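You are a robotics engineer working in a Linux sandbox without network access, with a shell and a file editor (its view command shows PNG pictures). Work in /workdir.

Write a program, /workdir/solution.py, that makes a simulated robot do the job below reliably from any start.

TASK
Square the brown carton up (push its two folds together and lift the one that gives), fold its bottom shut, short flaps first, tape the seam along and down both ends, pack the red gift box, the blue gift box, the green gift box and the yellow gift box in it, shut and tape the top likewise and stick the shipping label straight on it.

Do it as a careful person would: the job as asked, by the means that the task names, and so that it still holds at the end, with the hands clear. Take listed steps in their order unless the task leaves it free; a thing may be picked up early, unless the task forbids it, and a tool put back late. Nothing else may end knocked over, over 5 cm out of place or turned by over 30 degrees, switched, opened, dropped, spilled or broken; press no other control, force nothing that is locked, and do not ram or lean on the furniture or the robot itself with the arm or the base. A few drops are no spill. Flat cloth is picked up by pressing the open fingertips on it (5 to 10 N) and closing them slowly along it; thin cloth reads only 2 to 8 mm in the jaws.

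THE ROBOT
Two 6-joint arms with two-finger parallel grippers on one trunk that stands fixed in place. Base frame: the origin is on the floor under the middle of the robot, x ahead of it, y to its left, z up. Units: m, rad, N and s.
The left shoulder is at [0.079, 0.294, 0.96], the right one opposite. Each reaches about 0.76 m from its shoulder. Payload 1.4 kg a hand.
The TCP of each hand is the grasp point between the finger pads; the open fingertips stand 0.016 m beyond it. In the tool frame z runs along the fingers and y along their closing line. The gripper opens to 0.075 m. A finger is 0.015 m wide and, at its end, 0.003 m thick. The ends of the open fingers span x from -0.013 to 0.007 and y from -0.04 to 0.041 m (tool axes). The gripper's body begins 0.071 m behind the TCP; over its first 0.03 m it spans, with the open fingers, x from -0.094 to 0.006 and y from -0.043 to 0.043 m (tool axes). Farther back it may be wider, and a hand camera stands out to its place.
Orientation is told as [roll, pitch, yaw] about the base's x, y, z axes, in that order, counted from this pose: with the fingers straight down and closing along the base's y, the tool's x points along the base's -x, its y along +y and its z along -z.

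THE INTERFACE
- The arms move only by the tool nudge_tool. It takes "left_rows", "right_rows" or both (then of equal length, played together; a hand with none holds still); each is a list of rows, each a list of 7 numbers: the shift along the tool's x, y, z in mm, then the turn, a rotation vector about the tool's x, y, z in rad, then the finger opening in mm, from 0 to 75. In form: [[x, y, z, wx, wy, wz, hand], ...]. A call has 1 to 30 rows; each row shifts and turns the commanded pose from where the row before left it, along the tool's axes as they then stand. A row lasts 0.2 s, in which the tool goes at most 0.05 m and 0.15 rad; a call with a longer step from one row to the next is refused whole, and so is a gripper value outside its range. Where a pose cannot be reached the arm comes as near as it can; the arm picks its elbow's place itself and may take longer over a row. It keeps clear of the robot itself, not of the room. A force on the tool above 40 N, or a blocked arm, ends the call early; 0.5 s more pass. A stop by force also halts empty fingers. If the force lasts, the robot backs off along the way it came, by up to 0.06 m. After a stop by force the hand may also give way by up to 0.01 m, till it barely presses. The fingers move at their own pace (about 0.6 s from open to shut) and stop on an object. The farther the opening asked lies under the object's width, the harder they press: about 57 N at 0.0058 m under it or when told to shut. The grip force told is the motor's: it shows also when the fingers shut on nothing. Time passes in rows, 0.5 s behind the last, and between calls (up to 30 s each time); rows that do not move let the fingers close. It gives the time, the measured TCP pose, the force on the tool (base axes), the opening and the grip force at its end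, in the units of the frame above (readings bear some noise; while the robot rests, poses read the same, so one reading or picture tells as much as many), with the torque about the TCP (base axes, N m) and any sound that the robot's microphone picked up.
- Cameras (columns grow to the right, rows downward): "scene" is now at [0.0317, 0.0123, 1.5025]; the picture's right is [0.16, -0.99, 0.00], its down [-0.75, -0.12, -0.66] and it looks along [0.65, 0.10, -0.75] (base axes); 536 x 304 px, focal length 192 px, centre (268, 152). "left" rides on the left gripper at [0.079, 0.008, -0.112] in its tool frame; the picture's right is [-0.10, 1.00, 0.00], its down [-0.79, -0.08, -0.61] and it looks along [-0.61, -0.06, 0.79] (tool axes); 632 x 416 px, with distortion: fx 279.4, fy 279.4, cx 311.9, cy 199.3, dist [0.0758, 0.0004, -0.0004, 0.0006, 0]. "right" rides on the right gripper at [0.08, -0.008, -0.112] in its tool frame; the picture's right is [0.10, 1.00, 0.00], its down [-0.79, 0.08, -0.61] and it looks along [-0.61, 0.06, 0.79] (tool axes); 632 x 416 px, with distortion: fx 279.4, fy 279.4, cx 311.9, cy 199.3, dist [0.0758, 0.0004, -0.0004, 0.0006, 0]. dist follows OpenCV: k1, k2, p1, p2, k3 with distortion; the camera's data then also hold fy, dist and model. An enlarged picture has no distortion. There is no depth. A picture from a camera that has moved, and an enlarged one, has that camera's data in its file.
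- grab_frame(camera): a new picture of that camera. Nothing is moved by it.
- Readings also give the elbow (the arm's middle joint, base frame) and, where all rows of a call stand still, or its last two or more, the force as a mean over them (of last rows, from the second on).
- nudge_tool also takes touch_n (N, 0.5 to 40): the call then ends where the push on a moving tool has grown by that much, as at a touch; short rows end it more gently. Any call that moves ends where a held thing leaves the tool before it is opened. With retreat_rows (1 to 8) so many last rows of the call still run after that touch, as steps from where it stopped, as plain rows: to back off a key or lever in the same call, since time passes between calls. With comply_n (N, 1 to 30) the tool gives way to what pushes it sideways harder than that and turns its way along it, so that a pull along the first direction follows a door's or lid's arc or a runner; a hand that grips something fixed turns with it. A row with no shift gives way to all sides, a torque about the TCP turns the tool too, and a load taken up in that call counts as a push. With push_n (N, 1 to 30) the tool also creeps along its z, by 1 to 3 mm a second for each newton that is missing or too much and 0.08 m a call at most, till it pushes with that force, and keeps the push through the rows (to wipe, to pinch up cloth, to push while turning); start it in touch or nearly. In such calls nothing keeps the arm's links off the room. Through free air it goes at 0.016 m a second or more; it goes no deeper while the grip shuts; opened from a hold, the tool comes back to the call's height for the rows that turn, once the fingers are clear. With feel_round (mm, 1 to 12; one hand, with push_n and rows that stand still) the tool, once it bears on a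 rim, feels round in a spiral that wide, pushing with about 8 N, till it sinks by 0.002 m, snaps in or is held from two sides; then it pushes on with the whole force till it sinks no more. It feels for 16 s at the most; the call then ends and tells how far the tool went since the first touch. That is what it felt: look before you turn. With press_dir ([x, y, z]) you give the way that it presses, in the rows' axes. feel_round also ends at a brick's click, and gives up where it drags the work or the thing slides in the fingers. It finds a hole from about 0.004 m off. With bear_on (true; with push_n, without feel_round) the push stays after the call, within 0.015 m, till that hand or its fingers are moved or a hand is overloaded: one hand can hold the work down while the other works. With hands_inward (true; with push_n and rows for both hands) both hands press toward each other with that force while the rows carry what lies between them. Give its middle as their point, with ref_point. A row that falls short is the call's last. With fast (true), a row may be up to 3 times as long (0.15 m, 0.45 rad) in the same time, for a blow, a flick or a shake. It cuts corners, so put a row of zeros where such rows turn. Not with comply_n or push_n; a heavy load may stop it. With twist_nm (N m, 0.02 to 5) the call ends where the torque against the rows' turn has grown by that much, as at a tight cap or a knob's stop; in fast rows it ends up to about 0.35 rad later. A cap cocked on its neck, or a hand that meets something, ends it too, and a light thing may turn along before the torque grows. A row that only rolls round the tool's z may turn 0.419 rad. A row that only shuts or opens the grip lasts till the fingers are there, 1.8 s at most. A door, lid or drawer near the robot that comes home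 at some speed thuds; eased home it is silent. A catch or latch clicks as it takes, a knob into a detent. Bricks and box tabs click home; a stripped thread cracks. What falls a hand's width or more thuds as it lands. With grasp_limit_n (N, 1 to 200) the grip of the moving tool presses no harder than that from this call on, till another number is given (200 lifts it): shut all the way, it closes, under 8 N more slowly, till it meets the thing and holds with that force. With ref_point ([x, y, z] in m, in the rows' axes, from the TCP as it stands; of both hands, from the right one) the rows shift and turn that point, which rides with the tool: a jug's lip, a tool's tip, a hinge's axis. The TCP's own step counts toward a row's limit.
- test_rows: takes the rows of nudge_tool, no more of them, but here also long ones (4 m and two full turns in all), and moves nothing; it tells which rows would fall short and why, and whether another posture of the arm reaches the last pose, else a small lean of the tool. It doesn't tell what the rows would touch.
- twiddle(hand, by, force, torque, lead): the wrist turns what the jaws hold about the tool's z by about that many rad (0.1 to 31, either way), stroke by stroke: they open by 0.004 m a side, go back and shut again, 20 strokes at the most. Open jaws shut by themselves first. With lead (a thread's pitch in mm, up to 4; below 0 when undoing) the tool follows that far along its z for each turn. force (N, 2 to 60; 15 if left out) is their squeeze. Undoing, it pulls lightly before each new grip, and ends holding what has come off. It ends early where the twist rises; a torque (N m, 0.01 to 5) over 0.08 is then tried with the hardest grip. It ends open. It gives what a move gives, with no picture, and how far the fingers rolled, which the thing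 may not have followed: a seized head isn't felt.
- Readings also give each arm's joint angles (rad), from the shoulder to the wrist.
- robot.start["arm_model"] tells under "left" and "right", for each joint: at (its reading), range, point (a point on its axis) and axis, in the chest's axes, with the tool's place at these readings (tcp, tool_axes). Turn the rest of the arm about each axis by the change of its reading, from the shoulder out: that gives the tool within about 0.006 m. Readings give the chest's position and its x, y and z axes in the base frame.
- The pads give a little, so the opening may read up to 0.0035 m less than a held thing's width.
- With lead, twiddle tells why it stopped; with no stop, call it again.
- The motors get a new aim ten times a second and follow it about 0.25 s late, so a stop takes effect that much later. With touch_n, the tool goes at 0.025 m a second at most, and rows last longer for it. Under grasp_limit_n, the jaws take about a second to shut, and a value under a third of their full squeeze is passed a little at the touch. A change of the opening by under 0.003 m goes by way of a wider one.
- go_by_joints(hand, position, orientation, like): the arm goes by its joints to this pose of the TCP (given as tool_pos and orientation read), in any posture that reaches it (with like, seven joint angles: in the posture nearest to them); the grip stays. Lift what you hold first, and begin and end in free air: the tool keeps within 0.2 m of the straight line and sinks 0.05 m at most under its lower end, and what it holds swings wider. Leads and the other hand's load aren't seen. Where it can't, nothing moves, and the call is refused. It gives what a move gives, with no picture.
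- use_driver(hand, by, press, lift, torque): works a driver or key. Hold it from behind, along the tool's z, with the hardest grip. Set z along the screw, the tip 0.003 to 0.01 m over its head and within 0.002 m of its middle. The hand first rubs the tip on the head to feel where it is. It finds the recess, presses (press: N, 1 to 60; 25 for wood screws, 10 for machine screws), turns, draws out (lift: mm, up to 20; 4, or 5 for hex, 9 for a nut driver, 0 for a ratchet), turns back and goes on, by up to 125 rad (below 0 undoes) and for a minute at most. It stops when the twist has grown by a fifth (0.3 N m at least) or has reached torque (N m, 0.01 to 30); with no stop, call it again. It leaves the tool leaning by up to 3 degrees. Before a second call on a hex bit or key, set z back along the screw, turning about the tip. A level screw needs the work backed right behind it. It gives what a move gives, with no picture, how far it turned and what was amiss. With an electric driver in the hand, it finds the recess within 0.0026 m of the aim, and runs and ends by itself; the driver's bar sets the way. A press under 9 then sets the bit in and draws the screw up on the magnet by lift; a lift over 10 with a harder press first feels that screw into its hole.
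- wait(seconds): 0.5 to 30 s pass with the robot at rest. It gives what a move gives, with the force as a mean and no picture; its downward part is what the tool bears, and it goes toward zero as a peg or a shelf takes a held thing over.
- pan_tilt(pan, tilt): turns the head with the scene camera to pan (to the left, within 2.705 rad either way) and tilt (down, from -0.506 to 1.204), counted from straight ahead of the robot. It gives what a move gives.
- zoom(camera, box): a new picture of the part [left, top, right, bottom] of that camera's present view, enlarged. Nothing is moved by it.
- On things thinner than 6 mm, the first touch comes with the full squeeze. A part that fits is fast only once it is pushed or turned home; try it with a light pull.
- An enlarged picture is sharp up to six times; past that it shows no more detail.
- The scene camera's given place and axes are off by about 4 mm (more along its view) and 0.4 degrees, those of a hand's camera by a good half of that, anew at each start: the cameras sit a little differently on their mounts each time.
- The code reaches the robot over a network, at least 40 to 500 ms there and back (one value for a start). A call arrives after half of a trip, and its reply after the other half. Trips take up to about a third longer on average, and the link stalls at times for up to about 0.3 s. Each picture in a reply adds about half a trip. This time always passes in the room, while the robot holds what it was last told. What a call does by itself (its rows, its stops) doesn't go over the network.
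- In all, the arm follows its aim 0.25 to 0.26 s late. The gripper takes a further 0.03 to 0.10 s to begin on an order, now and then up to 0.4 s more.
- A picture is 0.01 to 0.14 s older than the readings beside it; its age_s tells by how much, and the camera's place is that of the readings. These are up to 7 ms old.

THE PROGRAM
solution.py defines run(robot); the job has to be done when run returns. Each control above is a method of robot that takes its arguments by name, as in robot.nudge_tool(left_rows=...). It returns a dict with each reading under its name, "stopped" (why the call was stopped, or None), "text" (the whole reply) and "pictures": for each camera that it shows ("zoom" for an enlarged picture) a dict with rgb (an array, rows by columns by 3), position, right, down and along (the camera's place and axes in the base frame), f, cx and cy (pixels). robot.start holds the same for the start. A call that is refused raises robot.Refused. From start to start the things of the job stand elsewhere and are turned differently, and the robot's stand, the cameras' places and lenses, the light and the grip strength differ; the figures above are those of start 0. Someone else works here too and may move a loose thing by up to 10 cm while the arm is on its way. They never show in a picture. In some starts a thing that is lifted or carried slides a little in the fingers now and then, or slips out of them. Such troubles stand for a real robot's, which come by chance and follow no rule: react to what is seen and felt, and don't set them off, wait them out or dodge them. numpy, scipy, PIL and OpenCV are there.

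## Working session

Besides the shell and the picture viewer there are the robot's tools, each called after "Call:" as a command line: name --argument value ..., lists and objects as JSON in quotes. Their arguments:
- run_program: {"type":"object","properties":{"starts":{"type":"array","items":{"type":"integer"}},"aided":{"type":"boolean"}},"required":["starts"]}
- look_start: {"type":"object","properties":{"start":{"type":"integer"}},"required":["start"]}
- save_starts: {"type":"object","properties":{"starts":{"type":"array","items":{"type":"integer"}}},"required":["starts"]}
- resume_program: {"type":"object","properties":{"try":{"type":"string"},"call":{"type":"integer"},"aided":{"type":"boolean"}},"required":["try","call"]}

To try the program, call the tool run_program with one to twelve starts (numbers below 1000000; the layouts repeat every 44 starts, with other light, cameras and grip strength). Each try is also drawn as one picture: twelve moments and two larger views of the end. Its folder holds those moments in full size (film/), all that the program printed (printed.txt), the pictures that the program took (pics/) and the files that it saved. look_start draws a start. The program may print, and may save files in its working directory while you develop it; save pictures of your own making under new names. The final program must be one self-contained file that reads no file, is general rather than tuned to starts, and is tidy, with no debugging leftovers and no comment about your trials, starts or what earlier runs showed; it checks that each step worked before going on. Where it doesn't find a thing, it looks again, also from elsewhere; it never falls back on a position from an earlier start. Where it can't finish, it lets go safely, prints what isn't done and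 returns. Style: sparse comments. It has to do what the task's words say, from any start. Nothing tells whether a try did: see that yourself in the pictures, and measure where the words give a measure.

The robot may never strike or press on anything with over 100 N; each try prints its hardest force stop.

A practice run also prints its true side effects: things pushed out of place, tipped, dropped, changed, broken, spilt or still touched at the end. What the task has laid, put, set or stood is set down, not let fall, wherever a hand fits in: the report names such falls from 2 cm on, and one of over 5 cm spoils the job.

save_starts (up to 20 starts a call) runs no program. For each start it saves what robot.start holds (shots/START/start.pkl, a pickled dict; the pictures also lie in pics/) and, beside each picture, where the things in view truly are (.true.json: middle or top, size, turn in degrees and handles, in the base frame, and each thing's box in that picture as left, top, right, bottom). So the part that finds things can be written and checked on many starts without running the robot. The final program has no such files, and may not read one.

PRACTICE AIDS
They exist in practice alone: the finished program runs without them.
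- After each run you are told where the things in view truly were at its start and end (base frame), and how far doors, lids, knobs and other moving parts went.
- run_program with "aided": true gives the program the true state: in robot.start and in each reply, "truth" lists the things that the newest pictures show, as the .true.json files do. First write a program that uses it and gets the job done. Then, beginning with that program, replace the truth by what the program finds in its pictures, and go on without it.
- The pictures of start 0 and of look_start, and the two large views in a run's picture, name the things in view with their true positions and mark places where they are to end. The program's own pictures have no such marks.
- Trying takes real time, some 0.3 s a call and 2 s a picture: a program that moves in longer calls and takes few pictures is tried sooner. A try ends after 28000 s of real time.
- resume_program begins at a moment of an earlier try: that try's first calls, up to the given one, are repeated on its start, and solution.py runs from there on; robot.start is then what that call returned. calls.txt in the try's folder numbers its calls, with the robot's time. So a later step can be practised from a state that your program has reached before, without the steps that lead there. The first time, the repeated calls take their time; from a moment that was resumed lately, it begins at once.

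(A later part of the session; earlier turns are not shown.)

View /workdir/m.png

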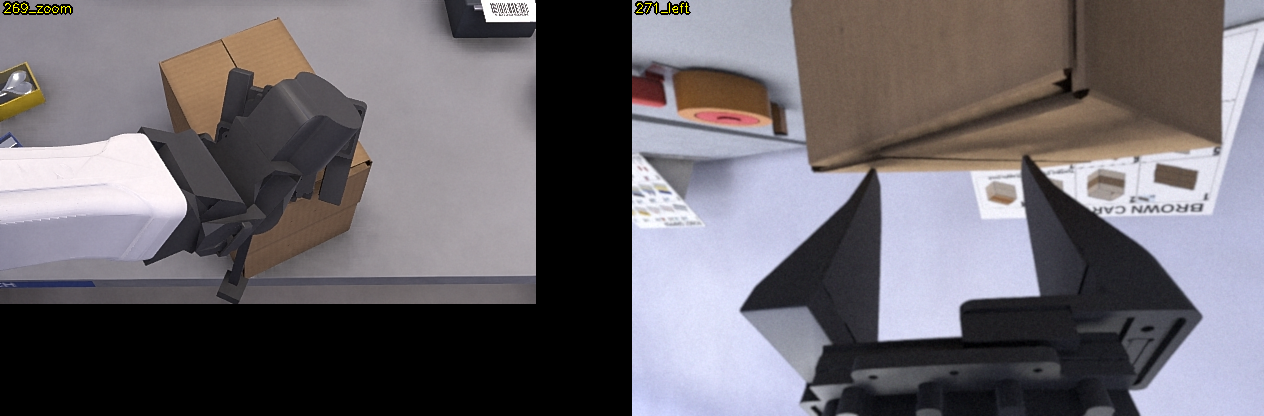

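```bash
cd /workdir && ls . src dev runs | head -150 && wc -l src/*.py dev/debug.py && cat src/p1_geometry.py
```

```text
.:
dev
m.png
m2.png
pics
runs
shots
solution.py
src
start0

dev:
a1.py
a2.py
a3.py
a4.py
base0.py
c1.py
c2.py
c3.py
c4.py
c5.py
c6.py
c7.py
c8.py
core.py
debug.py
e1.py
e10.py
e11.py
e12.py
e13.py
e14.py
e15.py
e16.py
e2.py
e3.py
e4.py
e5.py
e6.py
e7.py
e8.py
e9.py
ec.py
fake.py
k1.py
k2.py
k3.py
kin.py
last.sh
lib.py
mk.sh
mont.py
sim.py
sim.sh
sub.py
tools.py
x1.py
x2.py
x3.py

runs:
002_start1
003_start0
004_start0
005_start2
006_start2
007_start2
008_start2
008_start8
009_start2
010_start2
011_start2
012_start2
013_start2
014_start2
015_start2
016_start2
017_start2
018_start2
019_start2
020_start2
021_start2
022_start2
023_start2
024_start2
025_start2
026_start2
027_start2
028_start2
029_start2
030_start2
031_start2
032_start2
033_start0
033_start11
033_start13
033_start16
033_start17
033_start2
033_start4
033_start7
034_start1
034_start11
034_start15
034_start16
034_start3
034_start5
034_start6
034_start8
035_start1
035_start13
035_start16
035_start3

src:
p1_geometry.py
p2_motion.py
p3_vision.py
p4_eyes.py
p5_job.py
p6_gifts.py
p7_fold.py
p9_job.py
  210 src/p1_geometry.py
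  191 src/p2_motion.py
  201 src/p3_vision.py
  178 src/p4_eyes.py
  100 src/p5_job.py
  123 src/p6_gifts.py
  203 src/p7_fold.py
    6 src/p9_job.py
  110 dev/debug.py
 1322 total
"""Erects a carton, tapes its bottom, packs four gift boxes, tapes its top and labels it."""
import itertools

import cv2
import numpy as np
from scipy.ndimage import map_coordinates, median_filter
from scipy.optimize import least_squares
from scipy.spatial.transform import Rotation

TABLE = 0.74
X, Y, Z = np.eye(3)
DOWN = np.diag([-1.0, 1.0, -1.0])
SIDE = {"left": 1.0, "right": -1.0}
rad, deg, norm = np.radians, np.degrees, np.linalg.norm


class Trouble(Exception):
    pass


# ---------------------------------------------------------------- geometry

def vec(*v):
    return np.array(v, float)


def unit(v):
    return np.asarray(v, float) / norm(v)


def sin(degrees):
    return np.sin(rad(degrees))


def cos(degrees):
    return np.cos(rad(degrees))


def wrap(degrees, period=360):
    return (degrees + period / 2) % period - period / 2


def turn(vector):
    return cv2.Rodrigues(np.array(vector, float))[0]


def turn_of(R):
    return Rotation.from_matrix(R).as_rotvec()


def rot(axis, degrees):
    return turn(unit(axis) * rad(degrees))


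def axes(z, x):
    z = unit(z)
    x = unit(x - z * (z @ x))
    return np.column_stack([x, np.cross(z, x), z])


def pose(p=(0, 0, 0), R=np.eye(3)):
    T = np.eye(4)
    T[:3, :3], T[:3, 3] = R, p
    return T


def small(x):
    return pose(x[:3], turn(x[3:6]))


def level(x, y, z, yaw):
    return pose([x, y, z], rot(Z, yaw))


def yaw_of(T):
    return deg(np.arctan2(T[1, 0], T[0, 0]))


def inv(T):
    return pose(-T[:3, :3].T @ T[:3, 3], T[:3, :3].T)


def apply(T, points):
    return np.asarray(points, float) @ T[:3, :3].T + T[:3, 3]


def shifted(T, d):
    return pose(T[:3, 3] + d, T[:3, :3])


def raised(T, height):
    return shifted(T, max(0.0, height - T[2, 3]) * Z)


def slid(T, x):
    """T moved on the table by x[0], x[1] and turned about its own origin by x[2] degrees."""
    return pose(T[:3, 3] + [x[0], x[1], 0], rot(Z, x[2]) @ T[:3, :3])


def apart(A, B):
    return norm(A[:3, 3] - B[:3, 3]), deg(norm(turn_of(A[:3, :3].T @ B[:3, :3])))


def blend(A, B, s):
    return pose(A[:3, 3] + s * (B[:3, 3] - A[:3, 3]), A[:3, :3] @ turn(turn_of(A[:3, :3].T @ B[:3, :3]) * s))


def block(low, high):
    return np.array(list(itertools.product(*zip(low, high))), float)


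def grid(xs, ys, z=0.0, count=15):
    return np.array([[x, y, z] for x in np.linspace(*xs, count) for y in np.linspace(*ys, count)])


def drum(x, y, radius, low, high):
    return np.array([[x + radius * cos(a), y + radius * sin(a), z] for a in range(0, 360, 15) for z in (low, high)])


def both(f):
    return {side: f(side) for side in SIDE}


# ---------------------------------------------------------------- kinematics

LIMITS = np.array([[-2.583, 3.019], [-1.535, 2.059], [0.45, 3.054], [-1.535, 1.535], [0.035, 3.106], [-2.059, 2.059]])
FINGERTIP = vec(-0.003, 0, 0.016)


def tip(p, R):
    """The TCP pose that puts the fingertips at p."""
    return pose(p, R) @ pose(-FINGERTIP)


def resting(p, R, jaw=0):
    """The TCP pose with the fingertips over p and their lowest corner at its height."""
    return shifted(tip(p, R), abs(R[2, :2]) @ [0.01, 0.003 + jaw / 2000] * Z)


def joints_for(side, T):
    s = SIDE[side]
    wrist = apply(T, [-0.044, 0, -0.1663]) - [0.06, 0.3 * s, 0.96]
    yaw = np.arctan2(wrist[1], wrist[0])
    M = turn(-yaw * Z) @ T[:3, :3] @ DOWN
    pitch, roll, spin = np.arctan2(M[0, 2], M[2, 2]), -np.arcsin(np.clip(M[1, 2], -1, 1)), np.arctan2(M[1, 0], M[1, 1])
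    r = np.hypot(wrist[0], wrist[1]) - 0.02 + 0.074 * np.sin(pitch)
    h = wrist[2] + 0.074 * np.cos(pitch)
    d, a, b = np.hypot(r, h), 0.264, 0.2522
    bend = np.arccos(np.clip((d * d - a * a - b * b) / (2 * a * b), -1, 1))
    shoulder = np.arctan2(r, h) - np.arctan2(b * np.sin(bend), a + b * np.cos(bend))
    elbow = bend + 0.2402
    return vec(-s * yaw, shoulder, elbow, pitch + np.pi - shoulder - elbow, np.pi / 2 + s * roll, s * spin)


def links(side, q):
    """Frames of the upper arm, the forearm, the wrist and the TCP."""
    s = SIDE[side]
    upper = pose([0.06, 0.3 * s, 0.96], turn(-s * q[0] * Z)) @ pose([0.02, 0, 0], turn(q[1] * Y))
    fore = upper @ pose([0, 0, 0.264], turn((q[2] - np.pi / 2) * Y))
    wrist = fore @ pose([0.245, 0, 0.06], turn((q[3] - np.pi / 2) * Y))
    hand = wrist @ pose([0, 0, -0.074], turn(s * (q[4] - np.pi / 2) * X) @ turn(s * q[5] * Z) @ DOWN)
    return upper, fore, wrist, hand @ pose([0.044, 0, 0.1663])


def fk(side, q):
    return links(side, q)[-1]


def jacobian(side, q):
    T = fk(side, q)
    changes = [(fk(side, q + d) - T) / 1e-5 for d in np.eye(6) * 1e-5]
    return np.array([np.r_[D[:3, 3], (D[:3, :3] @ T[:3, :3].T)[[2, 0, 1], [1, 2, 0]]] for D in changes]).T


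def balls(T, *runs):
    """Rows of (x, y, z, radius) along straight runs, each given by its two ends and a count."""
    rows = np.concatenate([np.linspace(a, b, n) for a, b, n in runs]) / 1000
    return np.column_stack([apply(T, rows[:, :3]), rows[:, 3]])


def hand_balls(side, T, jaw):
    runs = [((-44, 0, -110, 34), (-44, 0, -200, 36), 4), ((-5, 0, -150, 9), (70, 8 * SIDE[side], -125, 9), 6),
            ((88, 8 * SIDE[side], -122, 16),) * 2 + (1,), ((-12, 0, -86, 20), (-76, 0, -86, 20), 3)]
    for s in (-1, 1):
        y = s * jaw / 2
        runs += [((2, y + 2 * s, 11, 5), (-6, y + 13 * s, -62, 14), 6), ((-9, y + 2 * s, 11, 5), (-62, y + 9 * s, -62, 12), 7),
                 ((-12, 27 * s, -86, 20), (-76, 27 * s, -86, 20), 3)]
    return balls(T, *runs)


def arm_balls(side, T, jaw):
    upper, fore, wrist, _ = links(side, joints_for(side, T))
    return np.concatenate([hand_balls(side, T, jaw), balls(wrist, ((0, 0, 0, 42), (42, 0, -74, 42), 3)),
                           balls(fore, ((10, 0, 50, 46), (245, 0, 60, 36), 8)), balls(upper, ((0, 0, 0, 48), (0, 0, 264, 48), 7))])


def gap(a, b):
    return np.min(norm(a[:, None, :3] - b[:, :3], axis=-1) - a[:, 3:] - b[:, 3])


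def room(spheres, blocks):
    """The least distance from spheres or points to blocks."""
    least = 1.0
    for corners in blocks:
        edges = corners[[4, 2, 1]] - corners[0]
        size = norm(edges, axis=1)
        d = abs((spheres[:, :3] - corners.mean(0)) @ (edges.T / size)) - size / 2
        least = min(least, np.min(norm(np.maximum(d, 0), axis=1) + np.minimum(d.max(1), 0) - spheres[:, 3:].sum(1)))
    return least
```

```bash
cd /workdir && cat src/p2_motion.py && cat dev/debug.py dev/mk.sh dev/sim.sh
```

```text
# ---------------------------------------------------------------- motion

STIFFNESS = vec(80, 80, 80, 10, 10, 10)
FRICTION = vec(7, 23, 19, 28, 23, 22) / 1000
PLAY = 0.002


class Arm:
    """Turns wanted poses and pushes into commands for soft joints with friction, play and false zeros."""

    def __init__(self, side, reading):
        self.side = side
        self.base, self.offset = np.eye(4), np.zeros(6)
        self.q, self.slack = np.zeros(6), np.zeros(6)
        self.jaw = 75.0
        self.bear()
        self.take(reading)
        self.rebase()

    def bear(self, weight=0.0, weight_at=FINGERTIP, push_at=FINGERTIP):
        self.weight, self.weight_at, self.push_at = weight, weight_at, push_at

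    def take(self, reading):
        R = Rotation.from_euler("xyz", reading[self.side + "_orientation"]).as_matrix() @ DOWN
        self.told = pose(reading[self.side + "_tool_pos"], R)
        q = joints_for(self.side, self.told)
        self.q, self.slack = q, np.clip(self.slack + self.q - q, -PLAY, PLAY)
        self.force = np.array(reading[self.side + "_wrist_force"])
        self.width = reading[self.side + "_width"] * 1000

    @property
    def at(self):
        return self.base @ fk(self.side, self.q + self.slack + self.offset)

    @property
    def end(self):
        return apply(self.at, self.push_at)

    @property
    def miss(self):
        return self.end - apply(self.goal, self.push_at)

    def joints(self, T):
        return joints_for(self.side, inv(self.base) @ T) - self.offset

    def margin(self, *poses):
        q = np.array([self.joints(T) for T in poses])
        x, _, z = np.transpose([apply(T, [0.09, 0, -0.122]) for T in poses])
        camera_off_trunk = np.maximum(x - 0.185, z - 0.97).min()
        return min(np.min(q - LIMITS[:, 0]), np.min(LIMITS[:, 1] - q), 6 * camera_off_trunk)

    def eased(self, T, spare=0.1):
        """The pose itself, or the least pitched one with the same fingertip place that the arm can take."""
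        across = turn(-SIDE[self.side] * self.joints(T)[0] * Z) @ Y
        for angle in sorted(range(-70, 41, 2), key=abs):
            other = tip(apply(T, FINGERTIP), rot(across, angle) @ T[:3, :3])
            if self.margin(other) > spare:
                return other
        return T

    def rebase(self):
        self.command, self.goal = self.told, self.at
        self.lead, self.push = np.zeros(6), np.zeros(3)

    def give(self, q, push):
        R = fk(self.side, q)[:3, :3]
        lift = self.weight * Z
        wrench = np.r_[push + lift, np.cross(R @ self.push_at, push) + np.cross(R @ self.weight_at, lift)]
        return jacobian(self.side, q).T @ wrench / STIFFNESS if wrench.any() else 0.0

    def row(self, T, push, relax=False):
        q = self.joints(T)
        step = q - self.joints(self.goal)
        self.lead = np.zeros(6) if relax else np.clip(self.lead + np.clip(step / 0.003, -0.7, 0.7), -1, 1)
        aim = q + self.lead * FRICTION + self.give(q, push)
        d = inv(self.command) @ fk(self.side, np.clip(aim, LIMITS[:, 0] + 0.01, LIMITS[:, 1] - 0.01))
        d = blend(np.eye(4), d, 1 / max(1.0, norm(d[:3, 3]) / 0.049, norm(turn_of(d[:3, :3])) / 0.148))
        self.command, self.goal, self.push = self.command @ d, T, push
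        return [*(d[:3, 3] * 1000).tolist(), *turn_of(d[:3, :3]).tolist(), self.jaw]


def as_paths(left, right):
    return {s: [p] if isinstance(p, np.ndarray) else list(p) for s, p in zip(SIDE, (left, right)) if p is not None}


class Body:
    def __init__(self, robot):
        self.robot = robot
        self.arms = both(lambda s: Arm(s, robot.start))
        self.left, self.right = self.arms.values()
        self.heard, self.wall = "", 0.48

    def send(self, rows, **options):
        count = len(next(iter(rows.values())))
        size = int(np.ceil(count / np.ceil(count / 30)))
        for k in range(0, count, size):
            reply = self.robot.nudge_tool(**{s + "_rows": r[k:k + size] for s, r in rows.items()}, **options)
            self.heard += " ".join(line for line in reply["text"].split("\n") if line.startswith("heard"))
            for arm in self.arms.values():
                arm.take(reply)
            if reply["stopped"] or "out of reach" in reply["text"]:
                for s in rows:
                    self.arms[s].rebase()
                return False
        return True

    def move(self, left=None, right=None, speed=0.1, spin=30, jaw=None, push=None, rest=0, exact=False, **options):
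        """Runs one or both hands through their poses, each pushing (N, base axes) as given for them."""
        paths = as_paths(left, right)
        steps = {s: [self.arms[s].goal] for s in paths}
        pushes = {s: [self.arms[s].push] for s in paths}
        for k in range(max(map(len, paths.values()))):
            legs = {s: (steps[s][-1], p[min(k, len(p) - 1)]) for s, p in paths.items()}
            wanted = {s: np.atleast_2d((push or {}).get(s, np.zeros(3)))[:k + 1][-1] for s in paths}
            seconds = max(max(*np.divide(apart(*legs[s]), (speed, spin)), norm(wanted[s] - pushes[s][-1]) / 18) for s in paths)
            n = max(1, int(np.ceil(seconds / 0.2 - 1e-6)))
            for s in paths:
                steps[s] += [blend(*legs[s], (i + 1) / n) for i in range(n)]
                pushes[s] += list(np.linspace(pushes[s][-1], wanted[s], n + 1)[1:])
        for s in paths:
            if self.arms[s].margin(*steps[s]) < min(0, self.arms[s].margin(steps[s][0])) - 0.05:
                raise Trouble(f"the {s} hand cannot reach its work")
        rows = {}
        for s in paths:
            arm = self.arms[s]
            if jaw is not None:
                arm.jaw = float(jaw[s] if isinstance(jaw, dict) else jaw)
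            rows[s] = [arm.row(T, f) for T, f in zip(steps[s][1:], pushes[s][1:])]
            rows[s] += [arm.row(arm.goal, arm.push) for _ in range(rest + 2 * exact)]
            if exact:
                rows[s].append(arm.row(arm.goal, arm.push, relax=True))
        return self.send(rows, **options)

    def rub(self, press, left=None, right=None, drag=0.6, tolerance=0.004, **options):
        """Moves hands that press down on something, making up at each pose for what friction has held them back."""
        paths = as_paths(left, right)
        count = len(next(iter(paths.values())))
        lead = {s: (self.arms[s].at - p[0])[2, 3] * Z for s, p in paths.items()}
        pull = {}
        for k in range(count + 2):
            goals = {s: p[min(k, count - 1)] for s, p in paths.items()}
            for s in paths if k < count else ():
                way = (goals[s] - self.arms[s].at)[:3, 3] * [1, 1, 0]
                pull[s] = drag * way / max(norm(way), 0.008)
            if not self.move(**{s: shifted(goals[s], lead[s]) for s in paths}, push={s: press * (pull[s] - Z) for s in paths}, **options):
                return
            misses = {s: self.arms[s].end - apply(goals[s], self.arms[s].push_at) for s in paths}
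            lead = {s: np.r_[np.clip(lead[s][:2] - 0.8 * misses[s][:2], -0.04, 0.04), max(misses[s][2], 0)] for s in paths}
            if k >= count - 1 and max(norm(miss[:2]) for miss in misses.values()) < tolerance:
                return

    def swing(self, left=None, right=None, speed=0.2, **options):
        """Free travel: the TCP goes straight from pose to pose while the wrist joints turn evenly."""
        paths = as_paths(left, right)
        steps = {s: [self.arms[s].goal] for s in paths}
        for k in range(max(map(len, paths.values()))):
            legs = {s: (steps[s][-1], p[min(k, len(p) - 1)]) for s, p in paths.items()}
            ends = {s: [joints_for(s, T) for T in legs[s]] for s in paths}
            n = 1 + int(max(max(norm(ends[s][1] - ends[s][0]) / 0.13, apart(*legs[s])[0] / speed / 0.18) for s in paths))
            for s, t in itertools.product(paths, np.linspace(0, 1, n + 1)[1:]):
                by_joints = fk(s, ends[s][0] + t * (ends[s][1] - ends[s][0]))
                straight = pose(blend(*legs[s], t)[:3, 3], by_joints[:3, :3])
                spare = min(0.06, self.arms[s].margin(*legs[s]))
                steps[s].append(legs[s][1] if t == 1 else self.arms[s].eased(self.off_wall(s, straight), spare))
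        return self.move(**{s: p[1:] for s, p in steps.items()}, speed=speed, spin=41, **options)

    def off_wall(self, side, T):
        return shifted(T, min(0, self.wall - 0.012 - max(hand_balls(side, T, 75) @ [0, 1, 0, 1])) * Y)

    def hop(self, height, left=None, right=None, **options):
        """Free travel by way of a height."""
        ways = {s: [self.arms[s].eased(raised(T, height)) for T in (self.arms[s].goal, p[0])] + p for s, p in as_paths(left, right).items()}
        return self.swing(**ways, **options)

    def settle(self, *sides, tolerance=0.002):
        for _ in range(2):
            rows = {}
            for s in sides:
                arm = self.arms[s]
                if norm(arm.miss) > tolerance:
                    arm.lead = np.clip((arm.joints(arm.goal) - arm.q) / 0.003, -1, 1)
                    rows[s] = [arm.row(arm.goal, arm.push, relax=k == 3) for k in range(4)]
            if rows:
                self.send(rows)

    def grip(self, side, jaw, **options):
        self.arms[side].jaw = float(jaw)
        self.send({side: [[0.0] * 6 + [float(jaw)]] * 3}, **options)
        return self.arms[side].width



# ================================================================ development only
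import pickle, os, inspect, copy, time as _time
np.set_printoptions(precision=4, suppress=True, linewidth=170)
def note(*a):
    with open('notes.txt', 'a') as f: print(*a, file=f)
def dump(name, o):
    with open(name, 'ab') as f: pickle.dump(o, f)
def fm(v, k=1000): return '(' + ' '.join(f'{x * k:.0f}' for x in v) + ')'
def caller():
    skip = {'hop', 'rub', 'carry', 'lift', 'send', 'move', 'swing', 'settle', 'grip', 'caller', 'call', '_send', '_view', 'look', 'zoom', 'view', '<lambda>', '<dictcomp>', 'both'}
    f = inspect.currentframe()
    while f.f_code.co_name in skip: f = f.f_back
    return f'{f.f_code.co_name}:{f.f_lineno}'
def true_box(truth):
    T = {t['name'].replace('brown carton', '').strip(): t for t in truth}
    W = dict(left=vec(-.1118, 0, 0), right=vec(.1118, 0, 0), front=vec(0, .0767, 0), back=vec(0, -.0767, 0))
    P, Q = [], []
    for n, w in W.items():
        k = '' if n == 'front' else n + ' wall'
        if k in T: P.append(w); Q.append(T[k]['centre'])
        for e, s in (('top', 1), ('bottom', -1)):
            if f'{n} {e} flap' in T: P.append(w + s * Z * (.042 if w[0] else .0455)); Q.append(T[f'{n} {e} flap']['pivot'])
    if len(P) < 3: return None
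    P, Q = np.array(P), np.array(Q)
    if np.linalg.svd(P - P.mean(0))[1][1] < .01: return None
    R = Rotation.align_vectors(Q - Q.mean(0), P - P.mean(0))[0].as_matrix()
    return pose(Q.mean(0) - R @ P.mean(0), R)
def brief(truth):
    B = true_box(truth); T = {t['name'].replace('brown carton ', ''): t for t in truth}
    o = '' if B is None else f'B{fm(B[:3, 3])} y{wrap(yaw_of(B) - 30, 180) + 30 if abs(B[2, 0]) < .7 else wrap(deg(np.arctan2(B[1, 2], B[0, 2])), 180):.0f} t{deg(np.arccos(np.clip(B[2, 2], -1, 1))):.0f}'
    w = [T[k]['now'] for k in ('left wall', 'right wall') if k in T]
    if w: o += f' w{w[0]:.0f}'
    for e in ('bottom', 'top'):
        a = [T.get(f'{n} {e} flap') for n in ('left', 'right', 'front', 'back')]
        if any(t and abs(t['now']) > 2 for t in a): o += f' {e[0]}[' + ' '.join(f"{t['now']:.0f}" if t else '-' for t in a) + ']'
    return o
class Spy:
    def __init__(s, robot):
        s._r = robot; s.start = robot.start; s.Refused = robot.Refused; s.last = robot.start; s.calls = 0; s.time = robot.start.get('time', 0)
    def __getattr__(s, n):
        def call(**k):
            r = getattr(s._r, n)(**k); s.calls += 1; s.last = r; s.time = r.get('time', s.time)
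            for l in r['text'].split('\n') if n in ('nudge_tool', 'wait') else ():
                if l and not l.startswith(('time', 'left_', 'right_', 'chest', 'head', 'left joints allow', 'right joints allow', 'stops so far')): note('   >', l[:200])
            return r
        return call
    truth = property(lambda s: {t['name']: t for t in s.last.get('truth', [])})
SPY = None
def spy(robot):
    global SPY
    SPY = Spy(robot); return SPY
class _P(pickle.Pickler):
    def persistent_id(s, o):
        if o is SPY: return 'SPY'
        if isinstance(o, type) and globals().get(o.__name__) is o and o.__name__ != 'Rotation': return o.__name__
class _U(pickle.Unpickler):
    def persistent_load(s, n): return globals()[n]
def save_state(job, k):
    r = SPY.wait(seconds=0.5)
    with open(f"state_{r['time']:.2f}_{r['left_tool_pos'][0]:.3f}.pkl", 'wb') as f: _P(f).dump((k, SPY.calls, job))
def load_state(start):
    import glob
    f = sorted(glob.glob(f"/workdir/runs/*/state_*.pkl"), key=lambda f: (round(abs(float(f[:-4].split('_')[-2]) - start['time']) + 50 * abs(float(f[:-4].split('_')[-1]) - start['left_tool_pos'][0]), 2), -os.path.getmtime(f)))[0]
    k, SPY.calls, job = _U(open(f, 'rb')).load(); note('resumed', f, start['time'])
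    return k, job
def run(robot, upto=99):
    robot = spy(robot)
    first, job = load_state(robot.start) if robot.start['time'] > 1 else (0, Job(robot))
    for k, (name, step) in list(enumerate(job.steps()))[first:UPTO]:
        if k > first: save_state(job, k)
        note(f'== {k} {name} @{SPY.calls} {SPY.time:.0f}s')
        try: step()
        except Exception as e:
            import traceback
            note('FAILED', name, repr(e), '' if isinstance(e, Trouble) else traceback.format_exc()); print('FAILED', name, e)
            job.eyes.zoom(vec(.43, 0, .8), .25); return
    if UPTO > first: save_state(job, UPTO)
    note(f'== end @{SPY.calls} {SPY.time:.0f}s'); after(job)
UPTO = 99
def after(job): pass
def _patch():
    send, view = Body.send, Eyes.view
    def _send(self, rows, **o):
        ok = send(self, rows, **o); out = []
        for s in rows:
            a = self.arms[s]
            out.append(f"{s[0]}{fm(a.end)} e{fm(a.end - apply(a.goal, a.push_at))} F{fm(a.force, 1)} w{a.width:.0f}")
        note(f' #{SPY.calls} {SPY.time:.0f}s {caller()}', ' '.join(out), brief(SPY.last.get('truth', [])))
        dump('moves.pkl', dict(call=SPY.calls, time=SPY.time, by=caller(), arms={s: dict(a.__dict__) for s, a in self.arms.items()}, truth=SPY.last.get('truth', []), rows=rows))
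        return ok
    def _view(self, picture, camera):
        v = view(self, picture, camera)
        dump('views.pkl', dict(call=SPY.calls, by=caller(), camera=camera, picture=picture, white=self.white[camera], T=v.T, hidden=np.packbits(v.hidden), arms={s: dict(a.__dict__) for s, a in self.body.arms.items()}, truth=SPY.last.get('truth', [])))
        return v
    Body.send, Eyes.view = _send, _view
_patch()
def after(job): job.eyes.look('left')
_fb=Bench.find_box
def fb(s,*a,**k):
    ok=_fb(s,*a,**k); T=true_box(SPY.last.get('truth',[]))
    note('   box',ok,fm(s.box[:3,3]),f'{yaw_of(s.box):.0f} c{s.corner:.0f}',fm(s.seen_flaps,1) if ok else '','|',brief(SPY.last.get('truth',[]))); return ok
Bench.find_box=fb
_f=Bench.find
def ff(s,name,*a,**k):
    T=_f(s,name,*a,**k)
    if isinstance(T,np.ndarray): note('   found',name,fm(T[:3,3]),f'{yaw_of(T):.0f}')
    return T
Bench.find=ff
#!/bin/bash
# mk.sh extra files...: builds solution.py
cd /workdir; cat src/p*.py dev/debug.py "$@" > solution.py
cd /workdir; export OMP_NUM_THREADS=1; echo "$@" | xargs -n $(( ($#+1)/2 )) -P2 python3 dev/sim.py 2>&1 | sort -n -s | cut -c1-${W:-330}
```

```bash
cd /workdir && cat src/p3_vision.py src/p4_eyes.py
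```

```text
# ---------------------------------------------------------------- vision

TINTS = {"card": (29, 14, 0.2), "tape": (31, 11, 0.55), "red": (-4, 16, 0.3), "yellow": (53, 11, 0.3),
         "green": (138, 40, 0.22), "blue": (221, 20, 0.33)}


def white_of(rgb):
    pixels = rgb[::4, ::4].reshape(-1, 3).astype(float)
    pixels = pixels[(pixels.min(1) > 0.68 * pixels.max(1)) & (pixels.max(1) < 250) & (pixels.mean(1) > 60)]
    return np.median(pixels / pixels.mean(1, keepdims=True), 0) if len(pixels) > 50 else np.ones(3)


def sample(image, px):
    return map_coordinates(image, [px[..., 1] - 0.5, px[..., 0] - 0.5], order=1, mode="nearest", output=float)


def fill(image, px, value=1):
    hull = cv2.convexHull(np.clip(px, -3000, 3000).astype(np.float32))
    cv2.fillConvexPoly(image, np.round((hull - 0.5) * 8).astype(np.int32), value, shift=3)


def patches(mask):
    found = cv2.findContours(mask, cv2.RETR_EXTERNAL, cv2.CHAIN_APPROX_NONE)[0]
    return [contour for contour in sorted(found, key=cv2.contourArea, reverse=True) if len(contour) > 11]


class View:
    """A picture without distortion or colour cast, with its camera and the pixels that the arms hide."""

    def __init__(self, picture, white):
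        R = Rotation.from_matrix(np.column_stack([picture[k] for k in ("right", "down", "along")])).as_matrix()
        self.T = pose(picture["position"], R)
        self.focal, self.centre = vec(picture["f"], picture.get("fy", picture["f"])), vec(picture["cx"], picture["cy"])
        self.rgb = (picture["rgb"] / white).astype(np.float32)
        self.hidden = self.blank()
        if "dist" in picture:
            K = np.array([[self.focal[0], 0, self.centre[0]], [0, self.focal[1], self.centre[1]], [0, 0, 1]])
            grid = cv2.initUndistortRectifyMap(K, vec(*picture["dist"]), None, K, self.rgb.shape[1::-1], cv2.CV_32FC1)
            self.rgb = cv2.remap(self.rgb, *grid, cv2.INTER_LINEAR, borderMode=cv2.BORDER_REPLICATE)
            self.hidden = cv2.remap(self.hidden, *grid, cv2.INTER_NEAREST, borderValue=1)
        self.rgb = cv2.GaussianBlur(self.rgb, (0, 0), 0.6)

    def blank(self):
        return np.zeros(self.rgb.shape[:2], np.uint8)

    def project(self, points):
        p = apply(inv(self.T), points)
        return p[..., :2] / np.maximum(p[..., 2:], 0.01) * self.focal + self.centre

    def on_level(self, px, z):
        xy = (np.asarray(px, float) - self.centre) / self.focal
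        ray = np.concatenate([xy, np.ones_like(xy[..., :1])], -1) @ self.T[:3, :3].T
        return self.T[:3, 3] + ray * (z - self.T[2, 3]) / np.minimum(ray[..., 2:], -0.01)

    def shows(self, px):
        return (px > 8).all(-1) & (px < vec(*self.rgb.shape[1::-1]) - 8).all(-1) & (sample(self.hidden, px) == 0)

    def hide(self, spheres):
        for p, radius, px in zip(apply(inv(self.T), spheres[:, :3]), spheres[:, 3], self.project(spheres[:, :3])):
            if p[2] > 0.04:
                cv2.circle(self.hidden, (int(px[0]), int(px[1])), int(self.focal[0] * (radius + 0.004) / p[2]), 1, -1)

    def tint(self, name):
        *manner, colour = name.split()
        hue, saturation, value = cv2.split(cv2.cvtColor(self.rgb, cv2.COLOR_RGB2HSV))
        if colour == "paper":
            mask = (saturation < 0.2) & (value > np.percentile(value, (50, 99.7)).mean())
        else:
            middle, spread, least = TINTS[colour]
            saturation *= 1 + 0.8 * ("faint" in manner)
            mask = (abs(wrap(hue - middle)) < spread) & (saturation > least) & (saturation * value > (22 if colour == "blue" else 12))
        if "lit" in manner and mask.any():
            mask &= value > 0.62 * np.median(value[mask])
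        mask = mask.astype(np.uint8)
        if "whole" in manner:
            for contour in patches(cv2.dilate(mask, None, iterations=3)):
                cv2.fillConvexPoly(mask, cv2.convexHull(contour), 1)
            mask = cv2.erode(mask, None, iterations=3)
        return mask

    def blobs(self, name, z, least=1):
        """The patches of a colour, largest first, each as its outline on the level z."""
        mask = cv2.morphologyEx(self.tint(name), cv2.MORPH_OPEN, cv2.getStructuringElement(cv2.MORPH_ELLIPSE, (least, least)))
        return [self.on_level(contour[:, 0] + 0.5, z) for contour in patches(mask)]

    def cover(self, parts):
        image = self.blank()
        for part in parts:
            fill(image, self.project(part))
        return image

    def outline(self, parts):
        """Visible points on the outline of convex parts, as weights of their corners, with outward normals."""
        corners = np.concatenate(parts)
        px, weights, normals, first = self.project(corners), [], [], 0
        for part in parts:
            ring = first + cv2.convexHull(px[first:first + len(part)].astype(np.float32), returnPoints=False)[:, 0]
            first += len(part)
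            for i, j in zip(ring, np.roll(ring, -1)):
                n = min(int(norm(px[j] - px[i]) / 6 + 0.4), 60)
                for t in (np.arange(n) + 0.5) / max(n, 1):
                    weights.append(np.bincount([i, j], [1 - t, t], len(corners)))
                    normals.append(unit(px[j] - px[i])[::-1] * [1, -1])
        weights, normals = np.reshape(weights, (-1, len(corners))), np.reshape(normals, (-1, 2))
        at = self.project(weights @ corners)
        cover = self.cover(parts)
        keep = self.shows(at) & (sample(cover, at + 2 * normals) + sample(cover, at + 6 * normals) < 0.5)
        return weights[keep], normals[keep], at[keep]

    def match(self, parts, mask, reach):
        """Pairs outline points with the nearest place where the colour ends."""
        weights, normals, at = self.outline(parts)
        steps = np.arange(-reach - 3, reach + 3.1, 0.25)
        lines = at[:, None] + normals[:, None] * steps[:, None]
        inside = sample(mask, lines)
        colour = np.stack([sample(self.rgb[..., k], lines) for k in range(3)], -1)
        change = norm(colour[:, 9:-15] - colour[:, 15:-9], axis=-1) * (inside[:, :-24] - inside[:, 24:] > 0.5)
        change *= self.shows(lines[:, 24:]) * (1 - 0.3 * (steps[12:-12] / (reach + 6)) ** 2)
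        found = change.max(1) > 6
        return weights[found], normals[found], (at + normals * steps[12 + change.argmax(1), None])[found], len(at)


def fit(targets, shape, spread, reaches=(14, 7, 3)):
    """Fits x so that, for each (view, colour) of targets, the convex parts in shape(x) end where that colour does.

    Gives x and the share of the outlines that agrees."""
    x, masks = np.zeros(len(spread)), [view.tint(name) for view, name in targets]

    def misses(x):
        return np.concatenate([np.sum((view.project(w @ np.concatenate(parts)) - to) * n, 1)
                               for (view, _), parts, (w, n, to, _) in zip(targets, shape(x), pairs)])

    def cost(x):
        off = misses(x) / scale
        return np.r_[np.sign(off) * np.sqrt(np.log1p(off * off)) * 0.4, x / spread]

    for reach in reaches:
        scale = reach / 3
        pairs = [view.match(parts, mask, reach) for (view, _), parts, mask in zip(targets, shape(x), masks)]
        x = least_squares(cost, x, x_scale=spread, max_nfev=12).x
    return x, np.sum(abs(misses(x)) < 2) / max(sum(p[3] for p in pairs), 20)


def fit_on_table(view, model, T, reaches=(14, 7, 3)):
    """Slides and turns a model, given as convex parts by colour, from the pose T onto its picture."""
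    x, share = fit([(view, name) for name in model], lambda x: placed(model, slid(T, x)), vec(0.03, 0.03, 15), reaches)
    return slid(T, x), share


def placed(model, T):
    return [[apply(T, part) for part in parts] for parts in model.values()]


def rectangle(points, z):
    """Pose (x along the longer side) and size of the least rectangle round level points."""
    (x, y), (a, b), yaw = cv2.minAreaRect(points[:, :2].astype(np.float32))
    return level(x, y, z, wrap(yaw + 90 * (a < b), 180)), vec(max(a, b), min(a, b))


# ---------------------------------------------------------------- shapes

BOARD, FLAP = 0.0035, 0.0755
HALF = vec(0.11, 0.075)
HINGE = (0.042, 0.0455)
GIFT = vec(0.08, 0.056, 0.032)
GIFT_BLOCK = block(-GIFT / 2, GIFT / 2)
COLOURS = ("red", "blue", "green", "yellow")
LABEL = block((-0.057, -0.038, 0), (0.057, 0.038, 0))
LABEL_HEIGHT = TABLE + 0.075
FEEDER = block((-0.057, -0.06, -0.075), (0.085, 0.06, 0))
GUN_HEIGHT = TABLE + 0.029
ROLL, ROLLER = vec(0.037, 0.0085, 0.024), vec(0.1415, -0.0505, 0)
HANDLE = block((-0.151, -0.0285, -0.0135), (-0.023, -0.0075, 0.0135))
GUN = {"red": [HANDLE], "card": [drum(*ROLL[:2], 0.054, -ROLL[2], ROLL[2])]}
GUN_BLOCKS = np.array([HANDLE, block((-0.03, -0.046, -0.029), (0.091, 0.063, 0.029)), block((0.09, -0.063, -0.029), (0.155, -0.02, 0.029))])
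FLAT_BLOCK = block((-0.122, -0.185, 0), (0.122, 0.185, 0.03))
OPEN, SHUT = vec(0, 0, 0, 0), vec(90, 90, 90, 90)


def carton_parts(upper=OPEN, lower=OPEN, corner=90):
    """Four walls, four upper and four lower flaps, each in the order +x, +y, -x, -y. The seam runs along x."""
    slant = HALF[1] * vec(cos(corner), sin(corner), 0)
    walls, flaps = [], {1: [], -1: []}
    for k, (middle, along) in enumerate(((HALF[0] * X, slant), (slant, -X), (-HALF[0] * X, -slant), (-slant, X))):
        frame, half, hinge = pose(middle, axes(Z, along)) @ pose(-BOARD / 2 * Y), HALF[1 - k % 2], HINGE[k % 2]
        walls.append(apply(frame, block((-half, -BOARD / 2, -hinge), (half, BOARD / 2, hinge))))
        for end, angles in ((1, upper), (-1, lower)):
            flap = block((0.003 - half, -BOARD / 2, 0), (half - 0.003, BOARD / 2, end * FLAP))
            flaps[end].append(apply(frame @ pose(end * hinge * Z, rot(X, -end * angles[k])), flap))
    return np.array(walls + flaps[1] + flaps[-1])


def sheet(half, y0, z0, y1, z1):
    return np.array([[x, y, z] for x in (-half, half) for y, z in ((y0, z0), (y1, z1))]) / 1000


# The upper faces of the flat carton, from the table under its middle; its slots lie toward +y.
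FLAT = np.array([sheet(121.5, -182, 12.3, 32, 12.3), sheet(45.5, -185, 12.3, 35, 12.3), sheet(118, 32, 12.3, 182, 7),
                 sheet(42, 35, 12.3, 185, 7), sheet(121.5, 32, 3.5, 182, 3.5)])


# ---------------------------------------------------------------- finding things

def best(fits, least):
    T, share = max(fits, key=lambda found: found[1], default=(None, 0))
    return T if share >= least else None


def near_robot(p):
    return 0.1 < p[0] < 0.9 and abs(p[1]) < 0.75


def flat_in(view):
    fits = []
    for blob in view.blobs("card", TABLE + 0.008, 15)[:4]:
        T, size = rectangle(blob, TABLE)
        if size[0] > 0.3 and 0.17 < size[1] < 0.4:
            T = slid(T, (0, 0, 90))
            fits.append(fit_on_table(view, {"lit card": FLAT}, T))
    T = best(fits, 0.3)
    if T is None:
        return None

    def slots(T):
        lines = [[(x, y, 0.012) for x in (-0.11, -0.09, -0.07, 0.07, 0.09, 0.11)] for y in np.linspace(0.02, 0.05, 31)]
        light = sample(view.rgb[..., 0], view.project(apply(T, lines))).mean(1)
        return light.min() / np.median(light)

    return best([fit_on_table(view, {"lit card": FLAT}, min(T, slid(T, (0, 0, 180)), key=slots))], 0.45)


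def carton_in(view, T, upper, lower):
    """The squared carton near the pose T: its pose, its corner angle and the angles of its upper flaps."""
    def tried(T):
        shape = lambda x: [apply(slid(T, x), carton_parts(upper + x[4:], lower, 90 + x[3]))]
        x, share = fit([(view, "card")], shape, vec(0.03, 0.03, 15, 8, 6, 6, 6, 6), (30, 16, 8, 4))
        return (slid(T, x), 90 + x[3], upper + x[4:]), share

    fits = [tried(T)]
    if fits[0][1] < 0.75:
        for blob in view.blobs("card", T[2, 3], 15)[:1]:
            model = view.on_level(patches(view.cover(apply(T, carton_parts(upper, lower))))[0][:, 0], T[2, 3])
            fits += [tried(slid(T, (*(blob.mean(0) - model.mean(0))[:2], a))) for a in (0, -20, 20)]
    return best(fits, 0.55)


def gift_in(view, colour, floor=TABLE, where=lambda T: True):
    fits = []
    for name in ("whole " + colour, "whole faint " + colour):
        for blob in view.blobs(name, floor + GIFT[2] / 2)[:5]:
            T, size = rectangle(blob, floor + GIFT[2] / 2)
            if 0.05 < size[0] < 0.15 and 0.03 < size[1] < 0.12 and near_robot(T[:3, 3]) and where(T):
                reach = np.clip(0.014 * view.focal[0] / apart(T, view.T)[0], 4, 24)
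                fits += [fit_on_table(view, {name: [GIFT_BLOCK]}, slid(T, (0, 0, a)), (reach, reach, reach / 2, 3)) for a in (0, 45, 90, 135)]
    return best(fits, 0.55)


def gun_in(view):
    fits, red = [], [rectangle(blob, GUN_HEIGHT) for blob in view.blobs("red", GUN_HEIGHT + ROLL[2])[:8]]
    for (hub, size), (handle, length) in itertools.permutations(red, 2):
        d = (hub - handle)[:3, 3]
        if 0.06 < size[1] <= size[0] < 0.09 and length[0] > 0.09 and 0.1 < norm(d) < 0.18:
            T = level(*hub[:3, 3], deg(np.arctan2(d[1], d[0])) - 8) @ pose(-ROLL * [1, 1, 0])
            fits.append(fit_on_table(view, GUN, T))
    return best(fits, 0.35)


def label_in(view):
    def barcode(T):
        return sample(view.rgb[..., 1], view.project(apply(T, grid((-0.044, -0.028), (-0.022, 0.022))))).mean()

    fits = []
    for blob in view.blobs("paper", LABEL_HEIGHT)[:10]:
        T, size = rectangle(blob, LABEL_HEIGHT)
        if norm(size - [0.114, 0.076]) < 0.03:
            fits.append(fit_on_table(view, {"whole paper": [LABEL]}, min(T, slid(T, (0, 0, 180)), key=barcode), (7, 3)))
    return best(fits, 0.6)


def leaflet_in(view, known):
    """The leaflet as a list of at most one block. Its drawings are the only brown that belongs to no known thing."""
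    drawings = [blob for blob in view.blobs("card", TABLE, 3) if 0.5 < blob[:, 0].min() < 1.2 and abs(blob[:, 1].mean()) < 0.5
                and room(blob.mean(0)[None], known) > 0.05]
    if len(drawings) < 2:
        return []
    x, y, _ = np.concatenate(drawings).T
    return [apply(pose([x.min() - 0.035, y.mean(), TABLE], rot(Y, 25)), block((0, -0.26, 0), (0.05, 0.26, 0.3)))]


def table_edges_in(view, things):
    """The x of the table's front edge and the y of its left one: the first long straight steps beyond the things on it."""
    def first_step(xs, ys, axis):
        points = np.stack(np.broadcast_arrays(*np.meshgrid(xs, ys, indexing="ij"), TABLE), -1).swapaxes(0, axis)
        colour = np.stack([sample(view.rgb[..., k], view.project(points)) for k in range(3)], -1)
        change = np.median(colour[4:] - colour[:-4], axis=1)
        sharp = norm(change - median_filter(change, (17, 1)), axis=1)
        return points[2 + np.argmax(sharp >= min(0.6 * sharp.max(), 6)), 0, axis]

    front = first_step(np.arange(things[:, 0].min() - 0.01, 0.15, -0.003), np.linspace(0.15, 0.45, 80), 0)
    return front, first_step(np.linspace(front, 0.55, 80), np.arange(max(0.42, things[:, 1].max()), 0.76, 0.003), 1)


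def camera_mount(side):
    s = SIDE[side]
    return pose([0.0795, 0.008 * s, -0.112], axes(vec(-0.61, -0.06 * s, 0.79), vec(-0.1 * s, 1, 0)))


def viewpoints(arm, middle, other_arm, count=9):
    """Postures, as unlike each other as may be, in which a hand's camera looks at a point of the table."""
    s, mount, pool = SIDE[arm.side], camera_mount(arm.side), []
    for yaw, lean, pitch, far in itertools.product((-30, 0, 45, 90, 120), (0, 20, 40), (0, 20, 40), (0.26, 0.32, 0.38, 0.44)):
        T = pose(middle, rot(X, -s * lean) @ rot(Y, -pitch) @ rot(Z, -s * yaw) @ DOWN) @ pose(-apply(mount, far * unit([0, -0.25, 1])))
        if arm.margin(T) > 0.12 and (T @ mount)[2, 3] > TABLE + 0.5 * far:
            spheres = arm_balls(arm.side, T, 75)
            x, y, z, r = spheres.T
            if min(z - r) > TABLE + 0.1 and max(x + r) < 0.6 and max(s * y + r) < 0.45 and min(x[:40]) > 0.13 and gap(spheres, other_arm) > 0.06:
                pool.append((arm.joints(T) * [2, 2, 1.5, 1, 1, 0.7], T))
    chosen = pool[:1]
    while len(chosen) < min(count, len(pool)):
        chosen.append(max(pool, key=lambda a: min(norm(a[0] - b[0]) for b in chosen)))
    return [T for _, T in sorted(chosen, key=lambda a: -a[0][5])]


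class Eyes:
    def __init__(self, robot, body):
        self.robot, self.body = robot, body
        self.white = {name: white_of(picture["rgb"]) for name, picture in robot.start["pictures"].items()}
        self.error = {name: np.eye(4) for name in self.white}
        self.scene = None

    def view(self, picture, camera):
        view = View(picture, self.white[camera])
        if camera in SIDE:
            arm = self.body.arms[camera]
            view.q, view.mount = arm.q + arm.slack, inv(arm.told) @ view.T
            view.T = arm.at @ view.mount
        view.T = view.T @ self.error[camera]
        for side, arm in self.body.arms.items():
            view.hide(arm_balls(side, arm.at, arm.width))
        return view

    def look(self, camera="scene"):
        return self.view(self.robot.grab_frame(camera=camera)["pictures"][camera], camera)

    def face(self, pan=0.0, tilt=1.0):
        self.robot.pan_tilt(pan=pan, tilt=tilt)
        self.scene = self.look()

    def zoom(self, points, border=0.05):
        size = vec(*self.scene.rgb.shape[1::-1])
        px = self.scene.project(np.reshape(points, (-1, 1, 3)) + block((-border, -border, 0), (border, border, 0)))
        low, high = px.min((0, 1)), px.max((0, 1))
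        half = size / 2 * np.clip(np.max((high - low) / size), 1 / 6, 1)
        middle = np.clip((low + high) / 2, half, size - half)
        reply = self.robot.zoom(camera="scene", box=[*(middle - half).tolist(), *(middle + half).tolist()])
        return self.view(reply["pictures"]["zoom"], "scene")

    def calibrate_head(self, view, flat):
        """The flat carton's known size tells how the head camera really sits. Gives the carton's pose."""
        spread = vec(0.004, 0.004, 0.008, 0.007, 0.007, 0.007, 0.03, 0.03, 5)
        shape = lambda x: [apply(view.T @ inv(view.T @ small(x)) @ slid(flat, x[6:]), FLAT)]
        x, _ = fit([(view, "lit card")], shape, spread, (5, 3))
        self.error["scene"] = self.error["scene"] @ small(x)
        return slid(flat, x[6:])

    def calibrate_arm(self, arm, views, flat):
        """Finds an arm's joint zeros, base and camera mount from its own pictures of the flat carton."""
        shoulder = pose([0.06, 0.3 * SIDE[arm.side], 0.96])
        base = lambda x: shoulder @ small(x[6:]) @ inv(shoulder)
        camera = lambda view, x: base(x) @ fk(arm.side, view.q + x[:6]) @ view.mount @ small(x[12:])
        spread = np.repeat([0.015, 0.04, 0.008, 0.015, 0.0015, 0.003], 3)
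        x, share = fit([(view, "lit card") for view in views],
                       lambda x: [apply(view.T @ inv(camera(view, x)) @ flat, FLAT) for view in views], spread, (40, 30, 16, 8, 4, 3))
        if share > 0.6:
            arm.offset, arm.base, self.error[arm.side] = x[:6], base(x), small(x[12:])
            arm.goal = arm.at
        return share > 0.6
```

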